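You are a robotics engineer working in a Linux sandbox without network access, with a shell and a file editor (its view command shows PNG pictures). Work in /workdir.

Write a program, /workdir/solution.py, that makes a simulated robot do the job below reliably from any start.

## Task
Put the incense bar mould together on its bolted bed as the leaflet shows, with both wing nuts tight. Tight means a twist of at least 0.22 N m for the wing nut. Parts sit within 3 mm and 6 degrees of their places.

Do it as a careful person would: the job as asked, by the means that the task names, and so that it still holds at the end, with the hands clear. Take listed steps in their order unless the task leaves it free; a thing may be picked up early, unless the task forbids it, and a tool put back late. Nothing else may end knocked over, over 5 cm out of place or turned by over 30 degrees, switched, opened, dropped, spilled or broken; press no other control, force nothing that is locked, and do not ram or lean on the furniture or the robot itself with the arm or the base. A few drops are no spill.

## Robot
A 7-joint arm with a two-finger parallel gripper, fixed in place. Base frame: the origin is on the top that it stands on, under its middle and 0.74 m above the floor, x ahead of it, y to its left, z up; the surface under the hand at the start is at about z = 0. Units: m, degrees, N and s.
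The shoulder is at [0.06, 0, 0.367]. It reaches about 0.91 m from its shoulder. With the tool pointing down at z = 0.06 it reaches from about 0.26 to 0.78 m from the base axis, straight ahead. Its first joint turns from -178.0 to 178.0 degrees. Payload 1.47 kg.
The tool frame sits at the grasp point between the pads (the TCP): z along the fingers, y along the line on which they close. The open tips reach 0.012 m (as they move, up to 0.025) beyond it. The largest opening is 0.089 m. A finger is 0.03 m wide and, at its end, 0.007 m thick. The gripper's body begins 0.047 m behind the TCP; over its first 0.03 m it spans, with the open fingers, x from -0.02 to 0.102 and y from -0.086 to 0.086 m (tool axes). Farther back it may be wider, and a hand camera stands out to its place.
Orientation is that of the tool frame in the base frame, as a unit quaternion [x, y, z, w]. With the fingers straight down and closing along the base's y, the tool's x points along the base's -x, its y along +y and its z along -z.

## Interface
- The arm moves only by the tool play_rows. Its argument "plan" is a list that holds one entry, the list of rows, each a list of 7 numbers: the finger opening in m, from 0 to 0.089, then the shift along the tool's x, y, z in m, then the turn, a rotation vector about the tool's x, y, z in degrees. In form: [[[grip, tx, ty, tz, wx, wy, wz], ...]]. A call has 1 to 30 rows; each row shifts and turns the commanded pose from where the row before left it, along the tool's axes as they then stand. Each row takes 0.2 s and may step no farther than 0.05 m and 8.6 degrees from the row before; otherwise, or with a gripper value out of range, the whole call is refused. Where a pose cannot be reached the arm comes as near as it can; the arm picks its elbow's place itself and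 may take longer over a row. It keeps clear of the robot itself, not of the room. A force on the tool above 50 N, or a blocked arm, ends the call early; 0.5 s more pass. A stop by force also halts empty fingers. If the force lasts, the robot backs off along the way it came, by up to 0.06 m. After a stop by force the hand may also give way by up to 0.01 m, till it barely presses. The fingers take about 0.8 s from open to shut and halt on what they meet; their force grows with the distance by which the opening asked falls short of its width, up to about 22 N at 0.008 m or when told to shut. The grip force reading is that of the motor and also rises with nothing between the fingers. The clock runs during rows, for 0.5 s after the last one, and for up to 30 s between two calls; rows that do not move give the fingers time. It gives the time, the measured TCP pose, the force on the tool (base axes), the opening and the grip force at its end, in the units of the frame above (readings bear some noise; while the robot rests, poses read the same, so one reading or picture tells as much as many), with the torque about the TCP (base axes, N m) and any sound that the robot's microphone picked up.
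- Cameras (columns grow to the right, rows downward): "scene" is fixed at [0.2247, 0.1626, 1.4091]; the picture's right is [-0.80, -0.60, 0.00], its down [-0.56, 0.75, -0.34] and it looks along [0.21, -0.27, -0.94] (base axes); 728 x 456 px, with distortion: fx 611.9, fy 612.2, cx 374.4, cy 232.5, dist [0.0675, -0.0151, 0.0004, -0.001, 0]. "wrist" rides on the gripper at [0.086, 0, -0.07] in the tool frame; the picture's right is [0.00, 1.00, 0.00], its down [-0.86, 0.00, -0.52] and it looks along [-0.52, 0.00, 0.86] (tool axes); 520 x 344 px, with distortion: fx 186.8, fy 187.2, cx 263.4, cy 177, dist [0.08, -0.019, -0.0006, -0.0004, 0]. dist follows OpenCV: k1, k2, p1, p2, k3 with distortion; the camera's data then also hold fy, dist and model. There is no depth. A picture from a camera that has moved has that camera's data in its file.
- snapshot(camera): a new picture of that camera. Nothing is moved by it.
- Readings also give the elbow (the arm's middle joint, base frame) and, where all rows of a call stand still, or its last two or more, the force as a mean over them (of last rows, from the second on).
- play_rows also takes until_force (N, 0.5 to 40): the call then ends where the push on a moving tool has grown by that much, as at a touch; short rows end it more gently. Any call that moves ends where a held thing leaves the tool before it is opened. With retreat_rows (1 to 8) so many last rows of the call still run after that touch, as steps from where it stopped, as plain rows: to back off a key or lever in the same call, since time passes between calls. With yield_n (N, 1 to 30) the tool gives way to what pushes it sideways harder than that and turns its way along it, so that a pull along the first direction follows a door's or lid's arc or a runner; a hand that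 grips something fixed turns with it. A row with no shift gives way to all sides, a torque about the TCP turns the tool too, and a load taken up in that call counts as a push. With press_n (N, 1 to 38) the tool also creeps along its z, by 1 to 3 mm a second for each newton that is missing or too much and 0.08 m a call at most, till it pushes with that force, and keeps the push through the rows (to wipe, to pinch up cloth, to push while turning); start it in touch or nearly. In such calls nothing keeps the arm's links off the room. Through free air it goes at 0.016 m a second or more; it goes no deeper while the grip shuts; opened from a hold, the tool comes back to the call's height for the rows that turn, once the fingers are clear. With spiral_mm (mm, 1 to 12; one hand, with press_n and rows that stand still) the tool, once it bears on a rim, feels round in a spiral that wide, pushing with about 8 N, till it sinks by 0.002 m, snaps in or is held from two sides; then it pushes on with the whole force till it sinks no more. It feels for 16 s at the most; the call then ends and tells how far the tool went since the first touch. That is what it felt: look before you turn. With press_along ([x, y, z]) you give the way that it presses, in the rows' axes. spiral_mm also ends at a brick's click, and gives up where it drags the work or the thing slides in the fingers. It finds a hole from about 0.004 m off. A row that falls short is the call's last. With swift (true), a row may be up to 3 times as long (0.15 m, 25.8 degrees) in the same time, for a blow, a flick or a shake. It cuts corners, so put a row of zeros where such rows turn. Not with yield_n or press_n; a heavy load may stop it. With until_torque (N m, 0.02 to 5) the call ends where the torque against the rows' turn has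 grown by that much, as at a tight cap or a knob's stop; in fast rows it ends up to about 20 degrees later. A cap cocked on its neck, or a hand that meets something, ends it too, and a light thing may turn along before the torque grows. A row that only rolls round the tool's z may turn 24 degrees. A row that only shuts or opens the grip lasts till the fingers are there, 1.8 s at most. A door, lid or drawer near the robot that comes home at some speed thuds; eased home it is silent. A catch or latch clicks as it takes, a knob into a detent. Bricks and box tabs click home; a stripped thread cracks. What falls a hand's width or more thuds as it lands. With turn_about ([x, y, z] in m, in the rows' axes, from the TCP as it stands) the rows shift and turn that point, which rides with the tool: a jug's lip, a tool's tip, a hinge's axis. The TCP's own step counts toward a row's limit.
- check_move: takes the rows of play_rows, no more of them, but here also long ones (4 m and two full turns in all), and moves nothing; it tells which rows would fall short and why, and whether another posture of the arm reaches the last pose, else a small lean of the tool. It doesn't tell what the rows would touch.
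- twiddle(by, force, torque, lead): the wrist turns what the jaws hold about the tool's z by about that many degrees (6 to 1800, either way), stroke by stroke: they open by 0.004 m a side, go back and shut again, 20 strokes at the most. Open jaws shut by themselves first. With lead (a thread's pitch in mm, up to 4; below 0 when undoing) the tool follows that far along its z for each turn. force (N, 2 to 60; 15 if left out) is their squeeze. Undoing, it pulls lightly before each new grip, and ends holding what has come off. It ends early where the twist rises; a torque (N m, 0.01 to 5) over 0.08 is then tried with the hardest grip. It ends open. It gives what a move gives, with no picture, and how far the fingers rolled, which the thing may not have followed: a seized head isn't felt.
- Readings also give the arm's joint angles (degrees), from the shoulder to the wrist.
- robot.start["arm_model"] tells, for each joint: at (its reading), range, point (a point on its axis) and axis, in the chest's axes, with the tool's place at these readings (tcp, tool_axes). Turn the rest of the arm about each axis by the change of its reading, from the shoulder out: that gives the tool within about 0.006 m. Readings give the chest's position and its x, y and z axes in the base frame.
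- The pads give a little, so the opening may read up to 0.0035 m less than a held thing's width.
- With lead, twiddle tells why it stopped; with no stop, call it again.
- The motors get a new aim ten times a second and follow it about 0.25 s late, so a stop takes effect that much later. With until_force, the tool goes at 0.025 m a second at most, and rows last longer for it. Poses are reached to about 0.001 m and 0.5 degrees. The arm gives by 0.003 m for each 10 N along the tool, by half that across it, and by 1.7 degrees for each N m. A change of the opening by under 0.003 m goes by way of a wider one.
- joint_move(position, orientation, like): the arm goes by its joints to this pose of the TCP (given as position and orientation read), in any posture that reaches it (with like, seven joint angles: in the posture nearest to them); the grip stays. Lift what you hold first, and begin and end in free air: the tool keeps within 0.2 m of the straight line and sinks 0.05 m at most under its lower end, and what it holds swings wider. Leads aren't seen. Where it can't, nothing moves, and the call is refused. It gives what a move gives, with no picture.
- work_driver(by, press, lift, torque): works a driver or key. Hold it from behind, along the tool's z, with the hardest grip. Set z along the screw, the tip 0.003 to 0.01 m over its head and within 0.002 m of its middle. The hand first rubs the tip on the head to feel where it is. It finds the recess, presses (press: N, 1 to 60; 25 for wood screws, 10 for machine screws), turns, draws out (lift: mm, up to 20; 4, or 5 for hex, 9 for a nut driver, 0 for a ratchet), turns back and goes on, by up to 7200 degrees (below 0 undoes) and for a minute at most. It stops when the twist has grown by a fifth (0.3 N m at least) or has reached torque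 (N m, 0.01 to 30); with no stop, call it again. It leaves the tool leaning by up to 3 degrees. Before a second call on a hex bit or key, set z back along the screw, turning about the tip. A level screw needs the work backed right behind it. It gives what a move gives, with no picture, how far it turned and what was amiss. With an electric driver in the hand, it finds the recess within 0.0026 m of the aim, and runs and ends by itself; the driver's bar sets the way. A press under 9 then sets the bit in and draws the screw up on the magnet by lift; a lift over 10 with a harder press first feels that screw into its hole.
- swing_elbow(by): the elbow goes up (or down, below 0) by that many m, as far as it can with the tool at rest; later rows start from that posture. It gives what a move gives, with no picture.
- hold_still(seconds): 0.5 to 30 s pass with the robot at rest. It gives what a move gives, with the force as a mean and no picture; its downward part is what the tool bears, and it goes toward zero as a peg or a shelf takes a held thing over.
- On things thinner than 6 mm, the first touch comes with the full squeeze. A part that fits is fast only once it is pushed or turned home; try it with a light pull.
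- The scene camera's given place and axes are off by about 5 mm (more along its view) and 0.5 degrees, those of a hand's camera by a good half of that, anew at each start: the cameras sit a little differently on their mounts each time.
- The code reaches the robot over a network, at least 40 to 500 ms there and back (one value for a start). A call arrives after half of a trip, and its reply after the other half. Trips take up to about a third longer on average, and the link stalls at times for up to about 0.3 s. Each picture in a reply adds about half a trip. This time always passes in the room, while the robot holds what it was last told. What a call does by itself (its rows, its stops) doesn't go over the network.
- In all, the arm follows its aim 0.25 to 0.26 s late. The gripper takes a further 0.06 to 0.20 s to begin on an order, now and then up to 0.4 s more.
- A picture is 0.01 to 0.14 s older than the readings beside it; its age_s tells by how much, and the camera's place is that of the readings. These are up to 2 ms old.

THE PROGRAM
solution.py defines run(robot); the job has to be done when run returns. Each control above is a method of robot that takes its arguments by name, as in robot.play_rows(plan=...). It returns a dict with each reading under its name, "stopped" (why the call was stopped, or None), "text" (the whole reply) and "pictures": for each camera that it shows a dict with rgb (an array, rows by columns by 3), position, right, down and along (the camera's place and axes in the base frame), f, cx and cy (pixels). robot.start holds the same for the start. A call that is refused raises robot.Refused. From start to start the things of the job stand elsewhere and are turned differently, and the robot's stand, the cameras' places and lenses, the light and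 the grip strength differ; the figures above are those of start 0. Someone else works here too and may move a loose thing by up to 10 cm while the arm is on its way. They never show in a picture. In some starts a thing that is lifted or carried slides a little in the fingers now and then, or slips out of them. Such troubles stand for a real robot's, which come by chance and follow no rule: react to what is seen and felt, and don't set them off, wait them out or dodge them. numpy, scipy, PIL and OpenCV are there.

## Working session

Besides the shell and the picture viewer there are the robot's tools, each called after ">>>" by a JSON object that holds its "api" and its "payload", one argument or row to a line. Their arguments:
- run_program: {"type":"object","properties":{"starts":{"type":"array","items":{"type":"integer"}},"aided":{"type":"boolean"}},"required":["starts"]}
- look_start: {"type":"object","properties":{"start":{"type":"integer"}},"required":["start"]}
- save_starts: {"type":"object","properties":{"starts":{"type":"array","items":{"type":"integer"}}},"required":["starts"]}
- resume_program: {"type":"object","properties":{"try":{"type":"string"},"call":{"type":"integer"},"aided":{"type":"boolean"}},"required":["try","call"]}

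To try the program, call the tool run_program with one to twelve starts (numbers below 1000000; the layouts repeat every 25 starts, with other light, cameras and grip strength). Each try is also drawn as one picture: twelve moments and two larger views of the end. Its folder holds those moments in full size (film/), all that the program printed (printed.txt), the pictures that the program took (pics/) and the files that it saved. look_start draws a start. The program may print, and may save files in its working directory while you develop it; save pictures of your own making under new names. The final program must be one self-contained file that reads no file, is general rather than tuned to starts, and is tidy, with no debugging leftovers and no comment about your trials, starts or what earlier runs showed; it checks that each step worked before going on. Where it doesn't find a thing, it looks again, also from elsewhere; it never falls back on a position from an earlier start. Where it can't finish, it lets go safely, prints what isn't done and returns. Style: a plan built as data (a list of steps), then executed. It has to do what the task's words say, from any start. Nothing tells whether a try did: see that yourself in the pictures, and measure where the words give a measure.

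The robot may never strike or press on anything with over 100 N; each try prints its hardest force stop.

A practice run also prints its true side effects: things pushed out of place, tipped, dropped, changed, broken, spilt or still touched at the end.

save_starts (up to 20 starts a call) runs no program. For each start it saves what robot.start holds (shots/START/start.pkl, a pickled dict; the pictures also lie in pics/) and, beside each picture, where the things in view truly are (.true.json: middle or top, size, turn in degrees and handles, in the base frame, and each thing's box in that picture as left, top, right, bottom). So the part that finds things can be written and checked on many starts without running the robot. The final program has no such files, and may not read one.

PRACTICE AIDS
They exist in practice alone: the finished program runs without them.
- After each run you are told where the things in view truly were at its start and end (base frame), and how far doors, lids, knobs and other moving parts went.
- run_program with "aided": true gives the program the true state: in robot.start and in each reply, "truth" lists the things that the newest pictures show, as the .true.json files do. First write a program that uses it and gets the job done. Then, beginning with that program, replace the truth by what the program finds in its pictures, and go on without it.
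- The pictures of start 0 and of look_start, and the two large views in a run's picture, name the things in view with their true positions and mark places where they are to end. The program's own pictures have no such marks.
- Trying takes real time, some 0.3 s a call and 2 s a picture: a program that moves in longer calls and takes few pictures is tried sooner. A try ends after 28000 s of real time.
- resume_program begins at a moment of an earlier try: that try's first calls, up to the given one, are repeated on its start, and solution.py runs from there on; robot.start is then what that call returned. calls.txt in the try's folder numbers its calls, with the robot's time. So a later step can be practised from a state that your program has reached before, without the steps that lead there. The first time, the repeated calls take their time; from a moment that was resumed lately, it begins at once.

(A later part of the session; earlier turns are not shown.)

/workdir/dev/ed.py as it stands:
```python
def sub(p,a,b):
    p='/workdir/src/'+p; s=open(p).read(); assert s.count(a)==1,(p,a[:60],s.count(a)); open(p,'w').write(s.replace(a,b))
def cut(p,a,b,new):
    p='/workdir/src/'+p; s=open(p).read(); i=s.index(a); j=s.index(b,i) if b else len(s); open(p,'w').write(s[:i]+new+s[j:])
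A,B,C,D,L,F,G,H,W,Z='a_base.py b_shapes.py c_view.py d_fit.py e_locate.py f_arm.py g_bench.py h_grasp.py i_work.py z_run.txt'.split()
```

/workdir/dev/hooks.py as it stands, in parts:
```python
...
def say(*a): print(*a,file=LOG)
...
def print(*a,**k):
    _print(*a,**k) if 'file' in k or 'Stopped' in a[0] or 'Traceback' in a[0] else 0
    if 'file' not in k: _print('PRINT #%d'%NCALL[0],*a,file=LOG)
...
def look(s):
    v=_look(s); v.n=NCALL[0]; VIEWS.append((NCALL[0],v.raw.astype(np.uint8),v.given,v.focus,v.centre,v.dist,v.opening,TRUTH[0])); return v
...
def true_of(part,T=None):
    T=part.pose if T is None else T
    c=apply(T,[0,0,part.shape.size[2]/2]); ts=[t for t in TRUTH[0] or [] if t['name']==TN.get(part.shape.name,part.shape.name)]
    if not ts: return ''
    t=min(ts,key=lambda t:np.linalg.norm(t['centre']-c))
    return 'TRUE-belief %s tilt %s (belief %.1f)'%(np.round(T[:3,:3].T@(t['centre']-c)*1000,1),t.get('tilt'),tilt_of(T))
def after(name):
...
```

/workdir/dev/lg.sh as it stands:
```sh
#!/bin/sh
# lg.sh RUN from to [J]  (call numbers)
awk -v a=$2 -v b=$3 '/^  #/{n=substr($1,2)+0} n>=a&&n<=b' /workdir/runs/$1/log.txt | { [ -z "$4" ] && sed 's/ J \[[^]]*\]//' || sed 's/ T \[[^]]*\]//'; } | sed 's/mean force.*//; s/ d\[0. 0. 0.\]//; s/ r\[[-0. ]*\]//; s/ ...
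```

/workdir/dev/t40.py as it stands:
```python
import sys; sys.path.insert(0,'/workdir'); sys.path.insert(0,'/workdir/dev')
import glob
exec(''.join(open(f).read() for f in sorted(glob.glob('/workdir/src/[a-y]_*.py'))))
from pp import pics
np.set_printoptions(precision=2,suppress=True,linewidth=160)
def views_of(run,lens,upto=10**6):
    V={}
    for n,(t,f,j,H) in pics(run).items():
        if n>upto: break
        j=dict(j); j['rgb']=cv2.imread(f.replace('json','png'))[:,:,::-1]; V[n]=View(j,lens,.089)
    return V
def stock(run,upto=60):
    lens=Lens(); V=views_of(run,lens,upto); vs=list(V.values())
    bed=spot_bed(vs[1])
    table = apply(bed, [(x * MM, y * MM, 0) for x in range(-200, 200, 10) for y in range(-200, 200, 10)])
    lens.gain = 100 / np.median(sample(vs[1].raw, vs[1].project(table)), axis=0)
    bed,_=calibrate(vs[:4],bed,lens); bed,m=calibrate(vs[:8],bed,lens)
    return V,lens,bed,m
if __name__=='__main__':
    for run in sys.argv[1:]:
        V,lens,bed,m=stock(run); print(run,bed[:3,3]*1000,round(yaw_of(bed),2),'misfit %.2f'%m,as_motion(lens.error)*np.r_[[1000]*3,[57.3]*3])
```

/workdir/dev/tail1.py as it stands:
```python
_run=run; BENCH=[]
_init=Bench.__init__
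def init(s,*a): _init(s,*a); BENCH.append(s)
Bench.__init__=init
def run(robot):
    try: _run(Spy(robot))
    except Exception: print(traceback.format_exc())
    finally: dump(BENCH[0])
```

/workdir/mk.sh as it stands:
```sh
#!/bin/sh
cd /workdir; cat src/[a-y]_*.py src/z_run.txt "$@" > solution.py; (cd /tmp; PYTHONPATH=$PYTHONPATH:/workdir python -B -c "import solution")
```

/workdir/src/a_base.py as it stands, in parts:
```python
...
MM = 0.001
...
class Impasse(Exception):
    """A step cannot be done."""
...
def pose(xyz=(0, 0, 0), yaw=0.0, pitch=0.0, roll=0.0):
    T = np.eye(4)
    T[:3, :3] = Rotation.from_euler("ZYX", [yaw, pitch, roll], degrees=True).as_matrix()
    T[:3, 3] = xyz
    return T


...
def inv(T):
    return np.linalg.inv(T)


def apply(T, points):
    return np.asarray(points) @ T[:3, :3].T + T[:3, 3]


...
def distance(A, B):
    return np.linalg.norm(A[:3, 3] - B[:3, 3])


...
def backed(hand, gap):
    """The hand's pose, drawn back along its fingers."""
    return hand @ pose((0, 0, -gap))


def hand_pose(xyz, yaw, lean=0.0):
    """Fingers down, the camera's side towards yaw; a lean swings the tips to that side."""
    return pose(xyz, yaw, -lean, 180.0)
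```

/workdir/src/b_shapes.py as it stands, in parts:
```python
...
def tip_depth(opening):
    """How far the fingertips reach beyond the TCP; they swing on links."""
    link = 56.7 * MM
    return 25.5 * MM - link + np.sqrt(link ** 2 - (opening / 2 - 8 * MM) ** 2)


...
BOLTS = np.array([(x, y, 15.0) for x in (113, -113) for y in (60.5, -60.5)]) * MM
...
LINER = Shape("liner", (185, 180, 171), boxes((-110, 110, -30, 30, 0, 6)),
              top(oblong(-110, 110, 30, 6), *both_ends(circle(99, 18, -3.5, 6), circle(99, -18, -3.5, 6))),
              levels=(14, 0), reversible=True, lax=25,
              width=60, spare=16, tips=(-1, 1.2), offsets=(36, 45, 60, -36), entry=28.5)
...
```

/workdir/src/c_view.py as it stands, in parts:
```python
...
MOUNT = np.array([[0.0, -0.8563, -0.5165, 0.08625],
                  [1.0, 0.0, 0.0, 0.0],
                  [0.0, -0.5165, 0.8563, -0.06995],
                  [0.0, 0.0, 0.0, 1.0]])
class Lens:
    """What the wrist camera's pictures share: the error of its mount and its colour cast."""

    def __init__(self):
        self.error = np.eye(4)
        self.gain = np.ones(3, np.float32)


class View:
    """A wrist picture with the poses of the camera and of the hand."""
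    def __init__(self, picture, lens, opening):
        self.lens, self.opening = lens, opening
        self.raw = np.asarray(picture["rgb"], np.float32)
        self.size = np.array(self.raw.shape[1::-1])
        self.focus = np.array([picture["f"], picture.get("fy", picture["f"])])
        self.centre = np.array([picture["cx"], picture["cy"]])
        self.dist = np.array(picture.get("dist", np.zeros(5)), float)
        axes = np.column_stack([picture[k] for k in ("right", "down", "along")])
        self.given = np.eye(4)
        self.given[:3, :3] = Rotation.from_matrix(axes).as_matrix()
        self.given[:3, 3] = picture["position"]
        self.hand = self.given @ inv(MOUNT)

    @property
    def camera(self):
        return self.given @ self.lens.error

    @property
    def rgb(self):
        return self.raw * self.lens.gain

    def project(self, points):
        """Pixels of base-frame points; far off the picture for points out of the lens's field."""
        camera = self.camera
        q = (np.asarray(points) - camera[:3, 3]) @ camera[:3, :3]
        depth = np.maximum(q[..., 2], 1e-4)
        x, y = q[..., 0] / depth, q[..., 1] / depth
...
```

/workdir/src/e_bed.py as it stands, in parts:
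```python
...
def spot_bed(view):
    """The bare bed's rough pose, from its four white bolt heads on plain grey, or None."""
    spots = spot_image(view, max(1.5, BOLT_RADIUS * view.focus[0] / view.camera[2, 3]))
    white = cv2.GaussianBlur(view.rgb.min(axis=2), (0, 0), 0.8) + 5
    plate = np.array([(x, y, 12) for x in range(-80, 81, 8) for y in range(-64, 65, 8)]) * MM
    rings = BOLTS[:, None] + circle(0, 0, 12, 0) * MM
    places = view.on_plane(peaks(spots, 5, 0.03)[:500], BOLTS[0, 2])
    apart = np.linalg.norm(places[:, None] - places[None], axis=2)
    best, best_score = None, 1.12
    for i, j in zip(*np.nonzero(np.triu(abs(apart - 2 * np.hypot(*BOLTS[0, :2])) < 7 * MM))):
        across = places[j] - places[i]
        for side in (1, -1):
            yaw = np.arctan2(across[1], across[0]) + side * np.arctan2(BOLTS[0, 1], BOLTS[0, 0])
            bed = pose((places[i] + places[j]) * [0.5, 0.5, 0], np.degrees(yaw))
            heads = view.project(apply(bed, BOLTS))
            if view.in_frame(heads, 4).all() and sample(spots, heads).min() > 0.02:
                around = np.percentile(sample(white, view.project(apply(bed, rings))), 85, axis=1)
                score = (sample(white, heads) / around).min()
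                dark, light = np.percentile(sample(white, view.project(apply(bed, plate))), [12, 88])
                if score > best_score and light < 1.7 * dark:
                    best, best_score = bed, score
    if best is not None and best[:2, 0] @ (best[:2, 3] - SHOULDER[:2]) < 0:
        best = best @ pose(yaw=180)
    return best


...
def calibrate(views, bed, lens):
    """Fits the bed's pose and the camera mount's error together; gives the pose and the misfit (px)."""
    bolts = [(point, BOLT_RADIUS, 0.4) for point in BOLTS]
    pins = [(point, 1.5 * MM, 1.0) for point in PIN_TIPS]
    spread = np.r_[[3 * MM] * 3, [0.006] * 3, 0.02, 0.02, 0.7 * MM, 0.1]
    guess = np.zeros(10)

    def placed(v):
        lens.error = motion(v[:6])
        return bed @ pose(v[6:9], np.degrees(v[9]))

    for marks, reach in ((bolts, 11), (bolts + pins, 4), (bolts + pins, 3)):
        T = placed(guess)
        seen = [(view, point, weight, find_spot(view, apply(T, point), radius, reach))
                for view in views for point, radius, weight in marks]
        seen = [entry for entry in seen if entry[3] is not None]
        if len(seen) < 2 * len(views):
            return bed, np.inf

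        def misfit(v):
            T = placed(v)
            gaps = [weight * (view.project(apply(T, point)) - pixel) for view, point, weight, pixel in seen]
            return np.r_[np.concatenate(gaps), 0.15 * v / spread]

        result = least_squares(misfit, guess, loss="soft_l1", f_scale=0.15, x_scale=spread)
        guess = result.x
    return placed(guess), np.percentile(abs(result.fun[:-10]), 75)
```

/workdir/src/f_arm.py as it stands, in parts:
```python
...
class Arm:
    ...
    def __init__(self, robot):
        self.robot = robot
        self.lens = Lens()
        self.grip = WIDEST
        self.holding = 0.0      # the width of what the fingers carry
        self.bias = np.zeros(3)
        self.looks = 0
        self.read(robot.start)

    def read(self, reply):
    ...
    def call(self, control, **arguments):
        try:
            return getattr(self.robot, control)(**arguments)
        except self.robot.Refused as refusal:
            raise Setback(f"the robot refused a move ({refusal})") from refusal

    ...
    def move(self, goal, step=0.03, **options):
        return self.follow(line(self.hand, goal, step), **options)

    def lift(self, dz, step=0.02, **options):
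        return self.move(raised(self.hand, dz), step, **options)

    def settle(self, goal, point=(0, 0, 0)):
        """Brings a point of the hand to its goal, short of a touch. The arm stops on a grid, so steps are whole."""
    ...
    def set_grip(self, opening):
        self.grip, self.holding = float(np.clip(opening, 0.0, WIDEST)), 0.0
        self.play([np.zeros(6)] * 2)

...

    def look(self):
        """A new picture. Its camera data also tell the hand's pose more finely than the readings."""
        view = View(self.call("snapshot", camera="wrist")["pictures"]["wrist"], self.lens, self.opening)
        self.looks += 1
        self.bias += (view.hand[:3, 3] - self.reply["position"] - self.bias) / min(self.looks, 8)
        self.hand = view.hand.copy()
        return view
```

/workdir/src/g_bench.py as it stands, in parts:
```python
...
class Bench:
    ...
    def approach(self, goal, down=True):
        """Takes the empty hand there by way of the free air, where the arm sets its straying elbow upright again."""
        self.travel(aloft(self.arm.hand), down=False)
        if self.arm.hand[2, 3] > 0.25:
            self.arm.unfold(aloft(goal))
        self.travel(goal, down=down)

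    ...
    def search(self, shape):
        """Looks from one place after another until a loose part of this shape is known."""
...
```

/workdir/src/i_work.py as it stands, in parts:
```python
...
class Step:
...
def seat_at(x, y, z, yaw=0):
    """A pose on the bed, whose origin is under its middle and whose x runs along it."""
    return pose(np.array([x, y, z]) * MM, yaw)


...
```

```bash
cd /workdir; grep -n -B3 -A6 "^bias" runs/028_start108/log.txt | cut -c1-260; grep "TRUE-b" runs/028_start108/log.txt | cut -c1-80 | sed 's/ *check_//; s/TRUE-belief//' | paste - - ; cat runs/028_start108/pics/000_wrist.json
```

```text
427-  #278 t496 play n4 d[  0.4   0.1 -25. ] r[ 0. -0.  0.]  p [ 386.6 -286.2  105.5] F [-0.3, -0.1, 0.0] T [0.04, 0.02, 0.01] w24.0 J [-37  18  -4 137   4  24 -45]
428-  #280 t499 play n6 d[  0.7   0.1 -50. ] r[ 0. -0. -0.]  p [ 385.1 -287.6  155.7] F [-0.1, -0.2, -0.7] T [-0.02, 0.01, 0.0] w24.0 J [-37  10  -5 137   2  32 -44]
429-  fit check_seat rammer [279, 281] m0.63 s0.79 moved [ 1.   1.1 -0.9] [ 1.4 -0.3 -0. ]
430:bias [-0.7  0.4 -2.9] seat [ 386.  -287.6   17.8]
431-feels_seated rammer
432-  #282 t501 play n5 d[ 1.1  0.2 27.8] r[ 0.1 -0.8 -0. ]  p [ 387.5 -287.5  127.3] F [-0.3, 0.2, -0.2] T [0.0, 0.01, 0.0] w0.0 J [-36  15  -5 136   2  30 -43] mean force: [-0.06, 0.01, -0.16]
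433-  #283 t504 play n12 d[ 0.3  0.1 45. ] r[-0.  0.  0.] {'until_force': 4} p [ 386.7 -287.7   89.2] F [-0.4, 0.3, 0.9] T [-0.01, 0.0, 0.01] w0.0 J [-37  21  -4 136   3  24 -44] stopped in row 12: the force on the tool changed by as much as was asked; the com
434-  #284 t505 play n2 d[ -0.2  -0.1 -30. ] r[-0. -0.  0.]  p [ 388.2 -287.6  120.5] F [-0.4, 0.1, -0.1] T [-0.03, 0.02, 0.01] w0.0 J [-36  16  -5 136   2  28 -43]
435-  -> feels_seated False
436-PRINT #284 Setback: the rammer does not sit in its place.
--
449-  #297 t537 play n3 d[  0.1  -0.2 -25. ] r[-0.  0.  0.]  p [ 385.9 -287.6  130.3] F [-0.3, 0.2, -0.7] T [0.02, -0.01, -0.02] w0.0 J [-38  14  -3 136   2  29 -43]
450-  #299 t539 play n6 d[  0.2  -0.2 -50. ] r[ 0. -0.  0.]  p [ 387.3 -287.2  179.3] F [-0.2, 0.0, -0.4] T [0.01, 0.01, -0.02] w0.0 J [-38   7  -3 135   1  37 -42]
451-  fit check_seat rammer [298, 300] m0.66 s0.73 moved [-1.  -0.7 -1.3] [-1.3  0.8 -0.2]
452:bias [-0.3  0.5 -2.9] seat [ 386.  -287.6   17.8]
453-feels_seated rammer
454-  #301 t542 play n7 d[-0.9  0.9 51.7] r[-0.2 -0.3  0. ]  p [ 385.  -288.5  126.4] F [0.5, 0.2, -0.8] T [0.03, -0.02, -0.01] w0.0 J [-38  15  -4 136   2  29 -42] mean force: [0.01, -0.17, -0.09]
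455-  #302 t545 play n12 d[ 0.1 -0.1 45. ] r[0. 0. 0.] {'until_force': 4} p [ 384.1 -287.7   89.4] F [-0.3, -0.1, 1.0] T [-0.03, 0.0, -0.02] w0.0 J [-38  21  -3 136   2  23 -43] stopped in row 12: the force on the tool changed by as much as was asked; the comm
456-  #303 t546 play n2 d[ -0.1   0.1 -30. ] r[0. 0. 0.]  p [ 384.6 -287.   117.9] F [0.0, -0.1, -0.1] T [0.0, -0.03, -0.01] w0.0 J [-38  16  -4 137   2  27 -42]
457-  -> feels_seated False
458-PRINT #303 Setback: the rammer does not sit in its place.
hold  [-0.7  0.1 -0.1] tilt 4 (belief 3.4)	hold  [-1.2 -0.7  0.1] tilt 1 (belief 0.4)
seat  [-1.4 -0.5  0. ] tilt 0 (belief 0.1)	hold  [-0.6  1.2  0.8] tilt 0 (belief 0.3)
hold  [-0.6  1.4  0.3] tilt 0 (belief 0.3)	seat  [-0.6  1.1  1. ] tilt 0 (belief 0.5)
hold  [ 0.6 -0.6  0.3] tilt 0 (belief 0.4)	hold  [ 0.6 -0.6  1.2] tilt 0 (belief 0.3)
seat  [ 0.3 -1.2  1.3] tilt 0 (belief 0.4)	hold  [ 1.6 -0.8  0.1] tilt 1 (belief 0.7)
hold  [ 2.2  0.3 -0.2] tilt 5 (belief 4.8)	seat  [ 1.2 -0.4  0.5] tilt 0 (belief 0.4)
hold  [ 1.1 -0.7 -3.5] tilt 4 (belief 1.3)	hold  [ 1.4 -0.  -3.6] tilt 8 (belief 5.0)
hold  [ 1.2 -0.1 -4.2] tilt 6 (belief 3.3)	hold  [ 1.2 -0.4 -4.2] tilt 8 (belief 4.7)
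seat  [1.3 0.5 0.6] tilt 0 (belief 0.4)	hold  [ 2.1 -0.2 -0. ] tilt 1 (belief 0.7)
hold  [ 2.3  0.1 -0.1] tilt 6 (belief 5.3)	seat  [ 1.   0.5 -0.2] tilt 0 (belief 0.1)
hold  [ 1.9 -0.5  0.1] tilt 0 (belief 0.5)	hold  [ 2.2 -0.1 -0.6] tilt 5 (belief 4.9)
seat  [ 1.5  0.3 -0. ] tilt 0 (belief 0.3)	hold  [1.  0.3 0.8] tilt 0 (belief 0.7)
hold  [0.9 0.3 0.3] tilt 6 (belief 4.9)	recover rammer [ 386. -286.   19.] [289, 291, 293] True m0.83 cpu 7 [ -0. -18.  
{"position": [0.1287, -0.3643, 0.3526], "right": [0.0002, 1.0, -0.0007], "down": [0.8557, 0.0002, 0.5175], "along": [0.5175, -0.0007, -0.8557], "f": 186.8, "cx": 263.4, "cy": 177.0, "fy": 187.2, "dist": [0.08, -0.019, -0.0006, -0.0004, 0], "model": "radial", "age_s": 0.054}
```

```bash
cd /workdir; python - <<'E'
import pickle,glob,numpy as np,re
np.set_printoptions(precision=1,suppress=True,linewidth=200)
M=np.array([[0.0,-0.8563,-0.5165,0.08625],[1,0,0,0],[0,-0.5165,0.8563,-0.06995],[0,0,0,1]])
for f in sorted(glob.glob('/workdir/runs/*/views.pkl'))[-12:]:
    V=pickle.load(open(f,'rb'))[1]; P={}
    for l in open(f.replace('views.pkl','log.txt')):
        m=re.match(r'  #(\d+) .* p \[([^]]*)\]',l)
        if m: P[int(m[1])]=np.array(m[2].split(),float)
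    D=[];Dl=[]
    for v in V:
        if v[0]-1 in P:
            H=v[2]@np.linalg.inv(M); d=H[:3,3]*1000-P[v[0]-1]; D.append(d); Dl.append(H[:3,:3].T@d)
    print(f.split('/')[3],len(D),'base',np.mean(D,0),np.std(D,0),'tool',np.mean(Dl,0),np.std(Dl,0))
from scipy.spatial.transform import Rotation as R
o=[]
for s in range(40):
    st=pickle.load(open(f'shots/{s}/start.pkl','rb')); w=st['pictures']['wrist']; r=R.from_quat(st['orientation']).as_matrix()
    o.append(r.T@(np.array(w['position'])-st['position'])*1000)
print(np.mean(o,0),np.std(o,0))
E
```

```text
014_start6 51 base [ 0.6 -0.6 -0.2] [0.2 0.2 0.2] tool [-0.2  0.6  0.2] [0.5 0.4 0.2]
014_start7 69 base [-0.3  0.5 -0.1] [0.2 0.2 0.2] tool [-0.3 -0.4  0.1] [0.3 0.3 0.2]
014_start8 61 base [ 0.   0.5 -0.1] [0.2 0.2 0.2] tool [-0.  -0.4  0. ] [0.4 0.3 0.2]
014_start9 55 base [ 0.1  0.6 -0. ] [0.2 0.3 0.2] tool [ 0.3 -0.3  0. ] [0.5 0.4 0.2]
016_start15 47 base [-0.5  0.9 -0.3] [0.2 0.2 0.2] tool [-0.6 -0.5  0.2] [0.4 0.4 0.2]
016_start17 73 base [ 0.5  0.4 -0.1] [0.2 0.2 0.2] tool [ 0.1 -0.5  0.1] [0.4 0.4 0.2]
016_start22 72 base [ 0.4  0.9 -0.2] [0.2 0.2 0.2] tool [ 0.2 -0.7  0.3] [0.5 0.4 0.2]
016_start24 71 base [-0.7  0.2 -0.3] [0.2 0.2 0.2] tool [-0.3 -0.6  0.2] [0.3 0.3 0.1]
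017_start5 51 base [-1.1 -0.  -0.2] [0.2 0.2 0.2] tool [-0.5  0.2  0.1] [0.6 0.7 0.2]
025_start40 21 base [-0.7  0.4 -0.2] [0.2 0.2 0.2] tool [-0.5  0.3  0.1] [0.4 0.5 0.2]
026_start12 69 base [ 0.7 -0.2 -0.1] [0.2 0.2 0.2] tool [ 0.2 -0.   0.2] [0.4 0.6 0.2]
028_start108 65 base [-0.2  0.5 -2.8] [0.8 0.7 0.2] tool [-0.9 -0.4  2.8] [0.5 0.5 0.2]
[ 86.4   0.2 -69.7] [0.6 0.5 0.2]
```

>>> {"api": "save_starts", "payload": {
  "starts": [108,501,502,503,504,505,506,507,508,509,510,511,512,513,514,515,516,517,518,519]
}}

```text
shots/108: start.pkl, pics/000_scene.true.json, pics/000_wrist.true.json
shots/501: start.pkl, pics/000_scene.true.json, pics/000_wrist.true.json
shots/502: start.pkl, pics/000_scene.true.json, pics/000_wrist.true.json
shots/503: start.pkl, pics/000_scene.true.json, pics/000_wrist.true.json
shots/504: start.pkl, pics/000_scene.true.json, pics/000_wrist.true.json
shots/505: start.pkl, pics/000_scene.true.json, pics/000_wrist.true.json
shots/506: start.pkl, pics/000_scene.true.json, pics/000_wrist.true.json
shots/507: start.pkl, pics/000_scene.true.json, pics/000_wrist.true.json
shots/508: start.pkl, pics/000_scene.true.json, pics/000_wrist.true.json
shots/509: start.pkl, pics/000_scene.true.json, pics/000_wrist.true.json
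shots/510: start.pkl, pics/000_scene.true.json, pics/000_wrist.true.json
shots/511: start.pkl, pics/000_scene.true.json, pics/000_wrist.true.json
shots/512: start.pkl, pics/000_scene.true.json, pics/000_wrist.true.json
shots/513: start.pkl, pics/000_scene.true.json, pics/000_wrist.true.json
shots/514: start.pkl, pics/000_scene.true.json, pics/000_wrist.true.json
shots/515: start.pkl, pics/000_scene.true.json, pics/000_wrist.true.json
shots/516: start.pkl, pics/000_scene.true.json, pics/000_wrist.true.json
shots/517: start.pkl, pics/000_scene.true.json, pics/000_wrist.true.json
shots/518: start.pkl, pics/000_scene.true.json, pics/000_wrist.true.json
shots/519: start.pkl, pics/000_scene.true.json, pics/000_wrist.true.json
```

>>> {"api": "save_starts", "payload": {
  "starts": [70520,170521,270522,370523,470524,570525,670526,770527,870528,970529,1530,2531,3532,4533,5534,6535,7536,8537,9538,10539]
}}

```text
shots/70520: start.pkl, pics/000_scene.true.json, pics/000_wrist.true.json
shots/170521: start.pkl, pics/000_scene.true.json, pics/000_wrist.true.json
shots/270522: start.pkl, pics/000_scene.true.json, pics/000_wrist.true.json
shots/370523: start.pkl, pics/000_scene.true.json, pics/000_wrist.true.json
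shots/470524: start.pkl, pics/000_scene.true.json, pics/000_wrist.true.json
shots/570525: start.pkl, pics/000_scene.true.json, pics/000_wrist.true.json
shots/670526: start.pkl, pics/000_scene.true.json, pics/000_wrist.true.json
shots/770527: start.pkl, pics/000_scene.true.json, pics/000_wrist.true.json
shots/870528: start.pkl, pics/000_scene.true.json, pics/000_wrist.true.json
shots/970529: start.pkl, pics/000_scene.true.json, pics/000_wrist.true.json
shots/1530: start.pkl, pics/000_scene.true.json, pics/000_wrist.true.json
shots/2531: start.pkl, pics/000_scene.true.json, pics/000_wrist.true.json
shots/3532: start.pkl, pics/000_scene.true.json, pics/000_wrist.true.json
shots/4533: start.pkl, pics/000_scene.true.json, pics/000_wrist.true.json
shots/5534: start.pkl, pics/000_scene.true.json, pics/000_wrist.true.json
shots/6535: start.pkl, pics/000_scene.true.json, pics/000_wrist.true.json
shots/7536: start.pkl, pics/000_scene.true.json, pics/000_wrist.true.json
shots/8537: start.pkl, pics/000_scene.true.json, pics/000_wrist.true.json
shots/9538: start.pkl, pics/000_scene.true.json, pics/000_wrist.true.json
shots/10539: start.pkl, pics/000_scene.true.json, pics/000_wrist.true.json
```

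```bash
cd /workdir; cat > dev/t41.py <<'E'
import pickle,glob,numpy as np,os
from scipy.spatial.transform import Rotation as R
np.set_printoptions(precision=2,suppress=True,linewidth=200)
M=np.array([[0.0,-0.8563,-0.5165,0.08625],[1,0,0,0],[0,-0.5165,0.8563,-0.06995],[0,0,0,1]])
o=[];S=sorted(int(x) for x in os.listdir('/workdir/shots') if x.isdigit()); K=[]
for s in S:
    st=pickle.load(open(f'/workdir/shots/{s}/start.pkl','rb')); w=st['pictures']['wrist']; r=R.from_quat(st['orientation']).as_matrix()
    c=np.c_[w['right'],w['down'],w['along']]
    o.append(np.r_[r.T@(np.array(w['position'])-st['position'])*1000-M[:3,3]*1000,np.degrees(R.from_matrix(r.T@c@M[:3,:3].T).as_rotvec())])
    K.append(np.r_[w['f'],w['fy'],w['cx'],w['cy'],w['dist'][:2],np.shape(w['rgb'])[:2],st['chest position'],st['position']])
o=np.array(o); print(len(o),o.mean(0),o.std(0)); print(np.min(K,0),'\n',np.max(K,0))
for s,v in zip(S,o):
    if abs(v[:2]).max()>1.5 or abs(v[2]-.2)>.6 or abs(v[3:]).max()>.25: print(s,v)
E
python dev/t41.py
```

```text
80 [ 0.07  0.11  0.28  0.   -0.04 -0.01] [0.67 0.56 0.32 0.05 0.05 0.06]
[186.8  187.2  263.4  177.     0.08  -0.02 344.   520.    -0.    -0.     0.37  -0.09  -0.46   0.28] 
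 [186.8  187.2  263.4  177.     0.08  -0.02 344.   520.     0.     0.     0.37   0.49   0.53   0.39]
108 [-2.45  0.3   2.75  0.04 -0.07  0.01]
770527 [-1.15  0.33  0.95  0.02 -0.02 -0.04]
```

```bash
cd /workdir; cp -r src src_027; cat > /tmp/e.py <<'E'
exec(open('/workdir/dev/ed.py').read())
sub(C,'''    """What the wrist camera's pictures share: the error of its mount and its colour cast."""

    def __init__(self):
        self.error = np.eye(4)
        self.gain = np.ones(3, np.float32)
''','''    """What the wrist camera's pictures share."""

    def __init__(self):
        self.mount = MOUNT                  # its pose on the hand, as its data have it
        self.error = np.eye(4)              # by how much its data are off
        self.gain = np.ones(3, np.float32)  # what undoes its colour cast
''')
sub(C,'''        self.hand = self.given @ inv(MOUNT)

''','''
    @property
    def hand(self):
        return self.given @ inv(self.lens.mount)

''')
sub(F,'''        self.bias = np.zeros(3)
        self.looks = 0
''','''        self.bias = np.zeros(3)
        self.equations = np.c_[np.diag([0.1, 0.1, 0.05, 0.3, 0.3, 5]), np.zeros(6)]
''')
cut(F,'    def look(self):',None,'''    def look(self):
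        """A new picture. Its camera data also tell the hand's pose more finely than the readings.

        The two differ by a shift of the mount, which turns with the hand, and by the readings' bias, which does not.
        """
        view = View(self.call("snapshot", camera="wrist")["pictures"]["wrist"], self.lens, self.opening)
        hand = view.given @ inv(MOUNT)
        self.equations = np.r_[self.equations, np.c_[hand[:3, :3], np.eye(3), hand[:3, 3] - self.reply["position"]]]
        shift, self.bias = np.linalg.lstsq(self.equations[:, :6], self.equations[:, 6], rcond=None)[0].reshape(2, 3)
        self.lens.mount = pose(shift) @ MOUNT
        self.hand = view.hand
        return view


''')
E_='e_bed.py'
sub(E_,'''    apart = np.linalg.norm(places[:, None] - places[None], axis=2)
    best, best_score = None, 1.12
    for i, j in zip(*np.nonzero(np.triu(abs(apart - 2 * np.hypot(*BOLTS[0, :2])) < 7 * MM))):
''','''    scales = np.linalg.norm(places[:, None] - places[None], axis=2) / (2 * np.hypot(*BOLTS[0, :2]))
    best, best_score = None, 1.12
    for i, j in zip(*np.nonzero(np.triu(abs(scales - 1) < 0.05))):
''')
sub(E_,'''            heads = view.project(apply(bed, BOLTS))
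''','''            seeming = bed @ np.diag([scales[i, j], scales[i, j], 1, 1])
            heads = view.project(apply(seeming, BOLTS))
''')
sub(E_,'apply(bed, rings)','apply(seeming, rings)'); sub(E_,'apply(bed, plate)','apply(seeming, plate)')
sub(E_,'np.r_[[3 * MM] * 3, [0.006]','np.r_[3 * MM, 3 * MM, 5 * MM, [0.006]')
E
python /tmp/e.py; cat > dev/probe.py <<'E'
def probe(self,shape,seat):
    b,arm=self.bench,self.arm
    for w in (14,):
        arm.set_grip(w*MM)
        for d in (3,7,10,12,13.5,15,16.5,18,21,25):
            H=b.bed@backed(hand_pose(np.array([99,18+2.5+w/2+17,40.3-d])*MM,0),tip_depth(w*MM))
            b.approach(H) if d==3 else arm.move(H)
            arm.settle(H); arm.settle(H); arm.look()
            s=arm.move(pose(-.016*b.bed[:3,1])@arm.hand,step=1*MM,until_force=3); arm.look()
            p=apply(inv(b.bed),apply(arm.hand,(0,0,tip_depth(arm.opening))))/MM
            say('PROBE w %.1f depth %.1f thick %.1f'%(arm.opening/MM,40.3-p[2],p[1]-20.5-arm.opening/MM/2),bool(s),arm.force)
        arm.move(H)
    say('PROBE',arm.bias*1000,(arm.lens.mount-MOUNT)[:3,3]*1000,b.bed[:3,3]*1000)
    raise Impasse('probed')
PLAN=[Step('probe',LINER,seat_at(0,0,12),probe)]
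E
./mk.sh dev/hooks.py dev/probe.py dev/tail1.py; cd dev; cat > t42.py <<'E'
from t40 import *
import pickle,os,time
# spot_bed on the first views of all runs at hand
for run in sorted(os.listdir('/workdir/runs')):
    f=f'/workdir/runs/{run}/views.pkl'
    if os.path.exists(f) and run>'014':
        st,VV,*_=pickle.load(open(f,'rb')); lens=Lens(); o=[]; t=time.time()
        for v in VV[:4]:
            view=View(dict(rgb=v[1],f=v[3][0],fy=v[3][1],cx=v[4][0],cy=v[4][1],dist=v[5],right=v[2][:3,0],down=v[2][:3,1],along=v[2][:3,2],position=v[2][:3,3]),lens,.089)
            b=spot_bed(view); o.append(None if b is None else round(distance(b,st['bed'])*1000))
        print(run,o,'%.1f'%(time.time()-t),end=' | ')
V=views_of('027_start108',Lens(),38); print([None if (b:=spot_bed(v)) is None else np.round(b[:2,3]*1000).tolist() for v in V.values()])
E
python t42.py
```

```text
014_start10 [2, 2, 2, None] 1.8 | 014_start3 [1, 2, None, None] 1.7 | 014_start4 [6, 4, None, None] 1.9 | 014_start6 [None, 6, 5, None] 1.7 | 014_start7 [4, 4, 3, None] 1.7 | 014_start8 [3, 3, 3, None] 1.8 | 014_start9 [2, 1, None, None] 2.0 | 016_start15 [1, 1, None, 2] 1.8 | 016_start17 [3, 3, None, None] 1.7 | 016_start22 [1, 1, 2, None] 1.6 | 016_start24 [None, 3, 4, None] 1.7 | 017_start5 [4, 3, 3, 2] 1.7 | 025_start40 [None, None, None, None] 0.5 | 026_start12 [4, 1, None, None] 1.7 | 028_start108 [1, 2, 10, None] 1.8 | [[385.0, -268.0], [385.0, -271.0], None, [382.0, -271.0], [383.0, -271.0], None, None, [379.0, -272.0], [383.0, -271.0], None, None, None, [386.0, -273.0], [383.0, -271.0], [376.0, -270.0], None]
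```

>>> {"api": "run_program", "payload": {
  "starts": [108],
  "aided": true
}}

```text
start 108: the program ran to its end; ended at 152 s after 95 calls; force stops 0; side effects: none; picture: runs/031_start108/film.png
truly, at the start (base frame, m): mould liner middle [0.151, -0.425, 0.017], turned -175.0 degrees; end comb middle [0.511, -0.124, 0.015], turned -153.0 degrees; end comb middle [0.345, -0.422, 0.015], turned -102.0 degrees; mould wall middle [0.641, -0.215, 0.023], turned 175.0 degrees; mould wall middle [0.639, -0.246, 0.023], turned 175.0 degrees; mould wall middle [0.636, -0.277, 0.023], turned 175.0 degrees; mould wall middle [0.633, -0.308, 0.023], turned 175.0 degrees; rammer middle [0.63, -0.346, 0.032], turned 175.0 degrees; rammer middle [0.627, -0.385, 0.032], turned 175.0 degrees; rammer middle [0.623, -0.425, 0.032], turned 175.0 degrees; press bar middle [0.13, -0.313, 0.006], turned 68.0 degrees; wing nut middle [0.237, -0.294, 0.011], turned 111.0 degrees; wing nut middle [0.216, -0.158, 0.011], turned 156.0 degrees; mould leaflet middle [0.353, -0.579, 0.133], turned -179.0 degrees; long divider middle [-0.11, -0.298, 0.023], turned -180.0 degrees; square incense bar middle [-0.11, -0.36, 0.008], turned -90.0 degrees
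truly, at the end (base frame, m): mould liner middle [0.151, -0.425, 0.017], turned -175.0 degrees; end comb middle [0.511, -0.124, 0.015], turned -153.0 degrees; end comb middle [0.345, -0.422, 0.015], turned -102.0 degrees; mould wall middle [0.641, -0.215, 0.023], turned 175.0 degrees; mould wall middle [0.639, -0.246, 0.023], turned 175.0 degrees; mould wall middle [0.636, -0.277, 0.023], turned 175.0 degrees; mould wall middle [0.633, -0.308, 0.023], turned 175.0 degrees; rammer middle [0.63, -0.346, 0.032], turned 175.0 degrees; rammer middle [0.627, -0.385, 0.032], turned 175.0 degrees; rammer middle [0.623, -0.425, 0.032], turned 175.0 degrees; press bar middle [0.13, -0.313, 0.006], turned 68.0 degrees; wing nut middle [0.237, -0.294, 0.011], turned 111.0 degrees; wing nut middle [0.216, -0.158, 0.011], turned 156.0 degrees; parts rack middle [0.632, -0.32, 0.009], turned 175.0 degrees; mould leaflet middle [0.353, -0.579, 0.133], turned -179.0 degrees
Stopped, since probed. Not done: probe.
```

```bash
cd /workdir; grep "PROBE\|PRINT" runs/029_start108/log.txt
```

```text
grep: runs/029_start108/log.txt: No such file or directory
```

```bash
cd /workdir; grep "PROBE\|PRINT" runs/031_start108/log.txt
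```

```text
PROBE w 13.9 depth 3.8 thick 3.7 False [-1.2  2.7  0.1]
PROBE w 13.9 depth 7.0 thick 4.0 True [0.3 0.9 0.7]
PROBE w 13.9 depth 11.3 thick 14.4 True [-0.1  1.6 -0.6]
PROBE w 13.7 depth 13.0 thick 14.4 True [ 1.3  1.2 -0.4]
PROBE w 14.1 depth 13.5 thick 14.5 True [0.4 0.4 0.1]
PROBE w 13.6 depth 14.9 thick 14.4 True [-0.4  1.1 -0.9]
PROBE w 13.9 depth 17.3 thick 14.5 True [ 0.   0.8 -1. ]
PROBE w 13.6 depth 18.0 thick 14.6 True [ 0.3  1.3 -0.8]
PROBE w 13.6 depth 20.8 thick 14.9 True [ 0.8  0.5 -0.8]
PROBE w 13.6 depth 24.5 thick 14.5 True [0.5 0.5 0.2]
PROBE [ 0.9  0.3 -0. ] [-1.5 -0.1  2.8] [ 385.9 -269.6    0. ]
PRINT #93 Stopped, since probed. Not done: probe.
```

```bash
cd /workdir; dev/lg.sh 031_start108 21 58 | cut -c1-150
```

```text
 #21 t43 n13 d[-12. -7.8 60.3] r[-0.2 -0. 84.7] p [ 399.3 -269.1 170.4] F [0.2, -1.0, -0.1] T [0.0, -0.01, 0.03] w88.7
 #23 t65 n2 p [ 399.3 -269. 170.4] F [0.2, 0.7, -0.3] T [0.03, -0.01, 0.01] w13.9 
 #24 t67 n6 d[ 9.3 10.8 -159.5] r[ 0.4 -0.2 0. ] p [ 388.4 -258.2 330.2] F [-0.8, 0.3, -0.1] T [0.02, -0.01, 0.0] w13.9
 #25 t71 join n1 p [ 431.1 -196.9 330.2] F [0.0, -0.1, 0.7] T [-0.04, 0.0, -0.02] w13.9
 #26 t74 n11 d[ 52.6 28.2 267.5] r[ 0.1 -0.1 -0. ] p [ 485.6 -225.2 62.8] F [0.4, -0.8, 0.2] T [0.01, 0.04, -0.03] w13.9
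 #27 t75 n2 d[-2. 0. -0.] p [ 483.1 -225.2 62.9] F [0.0, -0.3, 0.6] T [-0.01, 0.01, 0.02] w13.9
 #28 t76 n2 d[ 1. -0. 0.] p [ 483.1 -225.2 62.8] F [0.4, 0.4, -0.7] T [0.03, 0.03, 0.02] w13.9
 #29 t78 n2 d[ 1. -0. 0.] p [ 484. -225.4 62.6] F [0.0, 0.2, 0.4] T [0.0, -0.01, -0.01] w13.9
 #31 t82 n17 d[ 0. 16. 0.] UF3 p [ 483.6 -238.7 62.2] F [-1.2, 2.7, 0.1] T [0.08, 0.0, -0.01] w13.9
PROBE w 13.9 depth 3.8 thick 3.7 False [-1.2 2.7 0.1]
 #33 t84 n1 d[ 0.6 -13.3 3.2] r[ 0.1 -0. -0.2] p [ 484.7 -226.4 58.1] F [-1.5, 0.0, -0.3] T [0.01, 0.02, -0.01] w13.9
 #34 t85 n2 d[-1. -1. 0.] p [ 484. -225.5 58.2] F [-0.3, -0.4, 0.7] T [-0.01, 0.02, 0.03] w13.9
 #36 t89 n17 d[-0. 16. -0.] UF3 p [ 483.5 -238.7 58.8] F [0.3, 0.9, 0.7] T [0.05, 0.0, 0.01] w13.9 stopped in row 17: TOUCH
PROBE w 13.9 depth 7.0 thick 4.0 True [0.3 0.9 0.7]
 #38 t91 n1 d[ 0.9 -13.1 3. ] r[-0.1 0.2 0.2] p [ 483.7 -225.8 54.6] F [0.4, -0.7, 0.0] T [0.0, 0.01, 0.02] w13.9
 #39 t92 n2 d[-0. -0. -1.] p [ 484.5 -226.1 57.7] F [-0.1, -0.9, -0.7] T [0.01, -0.01, -0.01] w13.9
 #40 t93 n2 d[ 0. -1. 2.] p [ 484.6 -226.3 54.8] F [0.3, 0.3, -0.1] T [0.01, 0.0, 0.01] w13.9
 #41 t94 n2 d[ 0. -1. 0.] p [ 484.2 -224.8 55.1] F [-0.2, -0.4, -0.4] T [0.0, 0.0, 0.02] w13.9
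 #43 t97 n17 d[-0. 16. -0.] UF3 p [ 483.7 -228.2 54.7] F [-0.1, 1.6, -0.6] T [-0.01, 0.02, -0.02] w13.9 stopped in row 7: TOUCH
PROBE w 13.9 depth 11.3 thick 14.4 True [-0.1 1.6 -0.6]
 #45 t98 n1 d[ 0.2 -2.7 0.7] r[-0.1 0.2 0.2] p [ 484. -225.2 54.5] F [-0.3, 0.6, 0.9] T [0.0, -0.02, -0.05] w13.9
 #46 t99 n2 d[-0. 0. 0.] r[-0. -0. -0.5] p [ 484.3 -225.1 54.5] F [0.2, 0.1, -0.4] T [-0.01, 0.04, 0.03] w13.9
 #47 t100 n2 r[-0. -0.5 0. ] p [ 483.7 -224.6 55.6] F [-0.4, 1.0, -0.6] T [0.02, 0.0, -0.02] w13.9
 #48 t102 n2 d[0. 1. 2.] p [ 484.5 -226.7 52.9] F [0.7, -0.3, 0.6] T [-0.05, 0.02, 0.0] w13.9
 #49 t103 n2 d[ 0. -1. 0.] p [ 484. -224.8 53. ] F [0.1, -0.5, 0.2] T [0.01, -0.03, -0.02] w13.9
 #50 t104 n2 d[-0. 1. -0.] p [ 483.7 -226.6 53. ] F [0.5, -0.2, 0.1] T [-0.01, -0.01, 0.01] w13.9
 #51 t105 n2 d[ 0. -1. 0.] p [ 484.4 -225.6 52.9] F [-0.4, 0.0, -0.6] T [-0.05, 0.02, 0.01] w13.9
 #53 t107 n17 d[-0. 16. -0.] UF3 p [ 484.4 -228.4 52.8] F [1.3, 1.2, -0.4] T [0.04, 0.0, 0.03] w13.7 stopped in row 6: TOUCH
PROBE w 13.7 depth 13.0 thick 14.4 True [ 1.3 1.2 -0.4]
 #55 t109 n1 d[-0.4 -2.8 0.5] r[-0.1 0.2 0.2] p [ 484.4 -225.6 52.5] F [-0.2, 0.1, 0.0] T [-0.02, 0.02, 0.02] w14.1
 #57 t111 n17 d[-0. 16. -0.] UF3 p [ 483.8 -228. 52.3] F [0.4, 0.4, 0.1] T [0.05, 0.01, 0.0] w14.1 stopped in row 7: TOUCH
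PROBE w 14.1 depth 13.5 thick 14.5 True [0.4 0.4 0.1]
```

```bash
cd /workdir; python - <<'E'
import glob,re,numpy as np,collections
rows=collections.defaultdict(list)
for f in sorted(glob.glob('/workdir/runs/02*/log.txt')):
    L=open(f).read().split('\n'); done=0
    for i,l in enumerate(L):
        if 'Done' in l and 'wall in' in l: done+=1
        if l.startswith('let_go wall') and 'lower True' in L[i-1] and 'Done' in '\n'.join(L[:i]):
            m=L[i+1]; rows[done].append('%.0f/%.1f'%(float(re.search(r' p \[([^]]*)\]',m)[1].split()[2]),float(re.search(r' w([\d.]+)',m)[1])))
for k in rows: print(k,*sorted(rows[k]))
E
cat > dev/probe.py <<'E'
def probe(self,shape,seat):
    b,arm=self.bench,self.arm
    def tip(): arm.look(); return apply(inv(b.bed),apply(arm.hand,(0,0,tip_depth(arm.opening))))/MM
    def at(x,y,z,w): return b.bed@backed(hand_pose(np.array([x,y,z])*MM,0),tip_depth(w*MM))
    arm.set_grip(0); b.approach(at(99,20,56,0)); arm.settle(at(99,20,56,0)); s=arm.lift(-.022,step=1*MM,until_force=3); say('PROBE pin top',tip(),bool(s)); arm.lift(.02)
    arm.move(at(60,0,56,0)); arm.move(at(60,0,20,0)); s=arm.lift(-.014,step=1*MM,until_force=3); say('PROBE plate top',tip(),bool(s)); arm.lift(.05)
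    w=14; arm.set_grip(w*MM)
    for side in (1,-1):
        arm.move(at(99,side*46,60,w))
        for x,d in ((99,5),(99,7),(99,8.5),(99,10),(99,11.5),(99,13),(88,13),(110,13)):
            H=at(x,side*46,40.3-d,w); arm.move(H); arm.settle(H)
            s=arm.move(pose(-side*.019*b.bed[:3,1])@arm.hand,step=1*MM,until_force=2); p=tip()
            say('PROBE side %d x %d w %.1f depth %.1f thick %.1f'%(side,x,arm.opening/MM,40.3-p[2],side*p[1]-20.5-arm.opening/MM/2),bool(s),arm.force)
        arm.move(H); arm.lift(.035)
    H=at(60,-95,40,w); arm.move(at(60,-95,60,w)); arm.move(at(60,-95,6,w)); s=arm.move(pose(.019*b.bed[:3,1])@arm.hand,step=1*MM,until_force=2); p=tip(); say('PROBE edge',p,-p[1]-72.5-arm.opening/MM/2); arm.move(at(60,-95,6,w))
    raise Impasse('probed')
PLAN=[Step('probe',LINER,seat_at(0,0,12),probe)]
E
./mk.sh dev/hooks.py dev/probe.py dev/tail1.py
```

```text
0 59/13.1 59/13.4 59/14.0 59/14.0 59/14.0 59/14.1 60/13.1 60/13.4 60/13.5 60/13.5 60/13.5 60/13.5 60/13.7 60/13.8 60/13.8 60/13.9 60/13.9 60/13.9 60/13.9 60/14.0 60/14.0 60/14.0 60/14.2 61/13.1 61/13.2 61/13.2 61/13.4 61/13.4 61/13.7 61/13.7 61/14.0 61/14.0 61/14.0 61/14.2 62/13.5 62/13.5 62/13.8 62/13.9 63/13.1 63/14.1 64/12.9 64/13.2 64/13.3 64/13.3 64/13.4 64/13.4 64/13.4 64/13.5 64/13.5 64/13.5 64/13.5 64/13.6 64/13.7 64/13.8 64/13.8 64/13.9 64/14.2 64/14.2 64/14.3 65/13.4 65/13.5 65/13.6 65/13.6 65/13.7 65/13.7 65/14.0 65/14.1 66/13.7 66/13.8 66/14.0 66/14.2 66/14.2 67/14.1 67/14.1 68/13.8
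1 59/13.1 59/13.3 59/13.7 60/13.1 60/13.2 60/13.6 61/13.6 63/13.7 64/13.6 64/13.9 65/13.8 65/13.8 65/14.2 66/14.0 66/14.0 66/14.0 66/14.1 66/14.1 66/14.3 67/14.1 68/14.0
2 60/13.2 60/13.2 60/13.2 60/13.6 61/13.1 61/13.4 61/13.4 61/13.5 61/13.7 61/13.7 63/13.6 65/13.6 65/13.7 65/13.9 65/14.2 66/13.8 66/14.0 66/14.3 67/14.1 68/13.7 68/14.0
3 60/13.3 60/13.5 61/13.4 62/13.5 62/13.6 63/13.6 64/13.3 64/13.5 64/14.0 65/13.5 65/13.9 65/13.9 66/13.7 66/14.0 66/14.0 67/13.7 67/13.9 67/13.9 67/14.0 68/13.9 68/14.1
```

>>> {"api": "run_program", "payload": {
  "starts": [108],
  "aided": true
}}

```text
start 108: the program ran to its end; ended at 196 s after 118 calls; force stops 0; side effects: none; picture: runs/032_start108/film.png
truly, at the start (base frame, m): mould liner middle [0.151, -0.425, 0.017], turned -175.0 degrees; end comb middle [0.511, -0.124, 0.015], turned -153.0 degrees; end comb middle [0.345, -0.422, 0.015], turned -102.0 degrees; mould wall middle [0.641, -0.215, 0.023], turned 175.0 degrees; mould wall middle [0.639, -0.246, 0.023], turned 175.0 degrees; mould wall middle [0.636, -0.277, 0.023], turned 175.0 degrees; mould wall middle [0.633, -0.308, 0.023], turned 175.0 degrees; rammer middle [0.63, -0.346, 0.032], turned 175.0 degrees; rammer middle [0.627, -0.385, 0.032], turned 175.0 degrees; rammer middle [0.623, -0.425, 0.032], turned 175.0 degrees; press bar middle [0.13, -0.313, 0.006], turned 68.0 degrees; wing nut middle [0.237, -0.294, 0.011], turned 111.0 degrees; wing nut middle [0.216, -0.158, 0.011], turned 156.0 degrees; mould leaflet middle [0.353, -0.579, 0.133], turned -179.0 degrees; long divider middle [-0.11, -0.298, 0.023], turned -180.0 degrees; square incense bar middle [-0.11, -0.36, 0.008], turned -90.0 degrees
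truly, at the end (base frame, m): mould liner middle [0.151, -0.425, 0.017], turned -175.0 degrees; end comb middle [0.511, -0.124, 0.015], turned -153.0 degrees; end comb middle [0.345, -0.422, 0.015], turned -102.0 degrees; mould wall middle [0.641, -0.215, 0.023], turned 175.0 degrees; mould wall middle [0.639, -0.246, 0.023], turned 175.0 degrees; mould wall middle [0.636, -0.277, 0.023], turned 175.0 degrees; mould wall middle [0.633, -0.308, 0.023], turned 175.0 degrees; rammer middle [0.63, -0.346, 0.032], turned 175.0 degrees; rammer middle [0.627, -0.385, 0.032], turned 175.0 degrees; rammer middle [0.623, -0.425, 0.032], turned 175.0 degrees; press bar middle [0.13, -0.313, 0.006], turned 68.0 degrees; wing nut middle [0.237, -0.294, 0.011], turned 111.0 degrees; wing nut middle [0.216, -0.158, 0.011], turned 156.0 degrees; mould leaflet middle [0.353, -0.579, 0.133], turned -179.0 degrees; parts rack middle [0.632, -0.32, 0.009], turned 175.0 degrees
Stopped, since probed. Not done: probe.
```

```bash
cd /workdir; grep "PROBE\|PRINT" runs/$(ls runs | tail -1)/log.txt
```

```text
PROBE pin top [98.1 19.7 40.5] True
PROBE plate top [59.6  0.8 11.5] True
PROBE side 1 x 99 w 13.7 depth 4.1 thick 7.7 True [-0.7  1.9  0.6]
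PROBE side 1 x 99 w 14.1 depth 7.2 thick 8.5 True [-0.1 -0.2  1. ]
PROBE side 1 x 99 w 13.8 depth 8.9 thick 13.5 True [0.6 1.  0. ]
PROBE side 1 x 99 w 13.7 depth 9.2 thick 14.1 True [ 0.6  0.8 -0.1]
PROBE side 1 x 99 w 13.8 depth 12.1 thick 14.5 True [ 0.7  1.2 -0.4]
PROBE side 1 x 99 w 13.5 depth 12.3 thick 14.8 True [ 0.6  0.3 -0.7]
PROBE side 1 x 88 w 13.7 depth 13.1 thick 7.9 True [0.3 1.6 0.5]
PROBE side 1 x 110 w 13.9 depth 13.0 thick 8.5 True [-0.1  0.4  0.5]
PROBE side -1 x 99 w 13.8 depth 5.4 thick 8.1 True [-0.7 -0.8  0.3]
PROBE side -1 x 99 w 13.6 depth 7.2 thick 8.1 True [-0.7 -1.4  0.5]
PROBE side -1 x 99 w 13.9 depth 7.5 thick 12.7 True [-0.9  0.2  1.4]
PROBE side -1 x 99 w 13.9 depth 9.2 thick 13.8 True [-1.1 -0.1 -0.3]
PROBE side -1 x 99 w 13.6 depth 12.9 thick 14.5 True [ 1.  -0.6 -0.3]
PROBE side -1 x 99 w 14.1 depth 12.2 thick 14.2 True [ 0.7 -0.5  0.4]
PROBE side -1 x 88 w 13.6 depth 12.0 thick 7.8 True [ 0.1 -0.9  0. ]
PROBE side -1 x 110 w 14.1 depth 13.3 thick 10.2 True [-0.1  0.2 -0.9]
PROBE edge [ 58.  -89.6   7.7] 10.228523206285566
PRINT #116 Stopped, since probed. Not done: probe.
```

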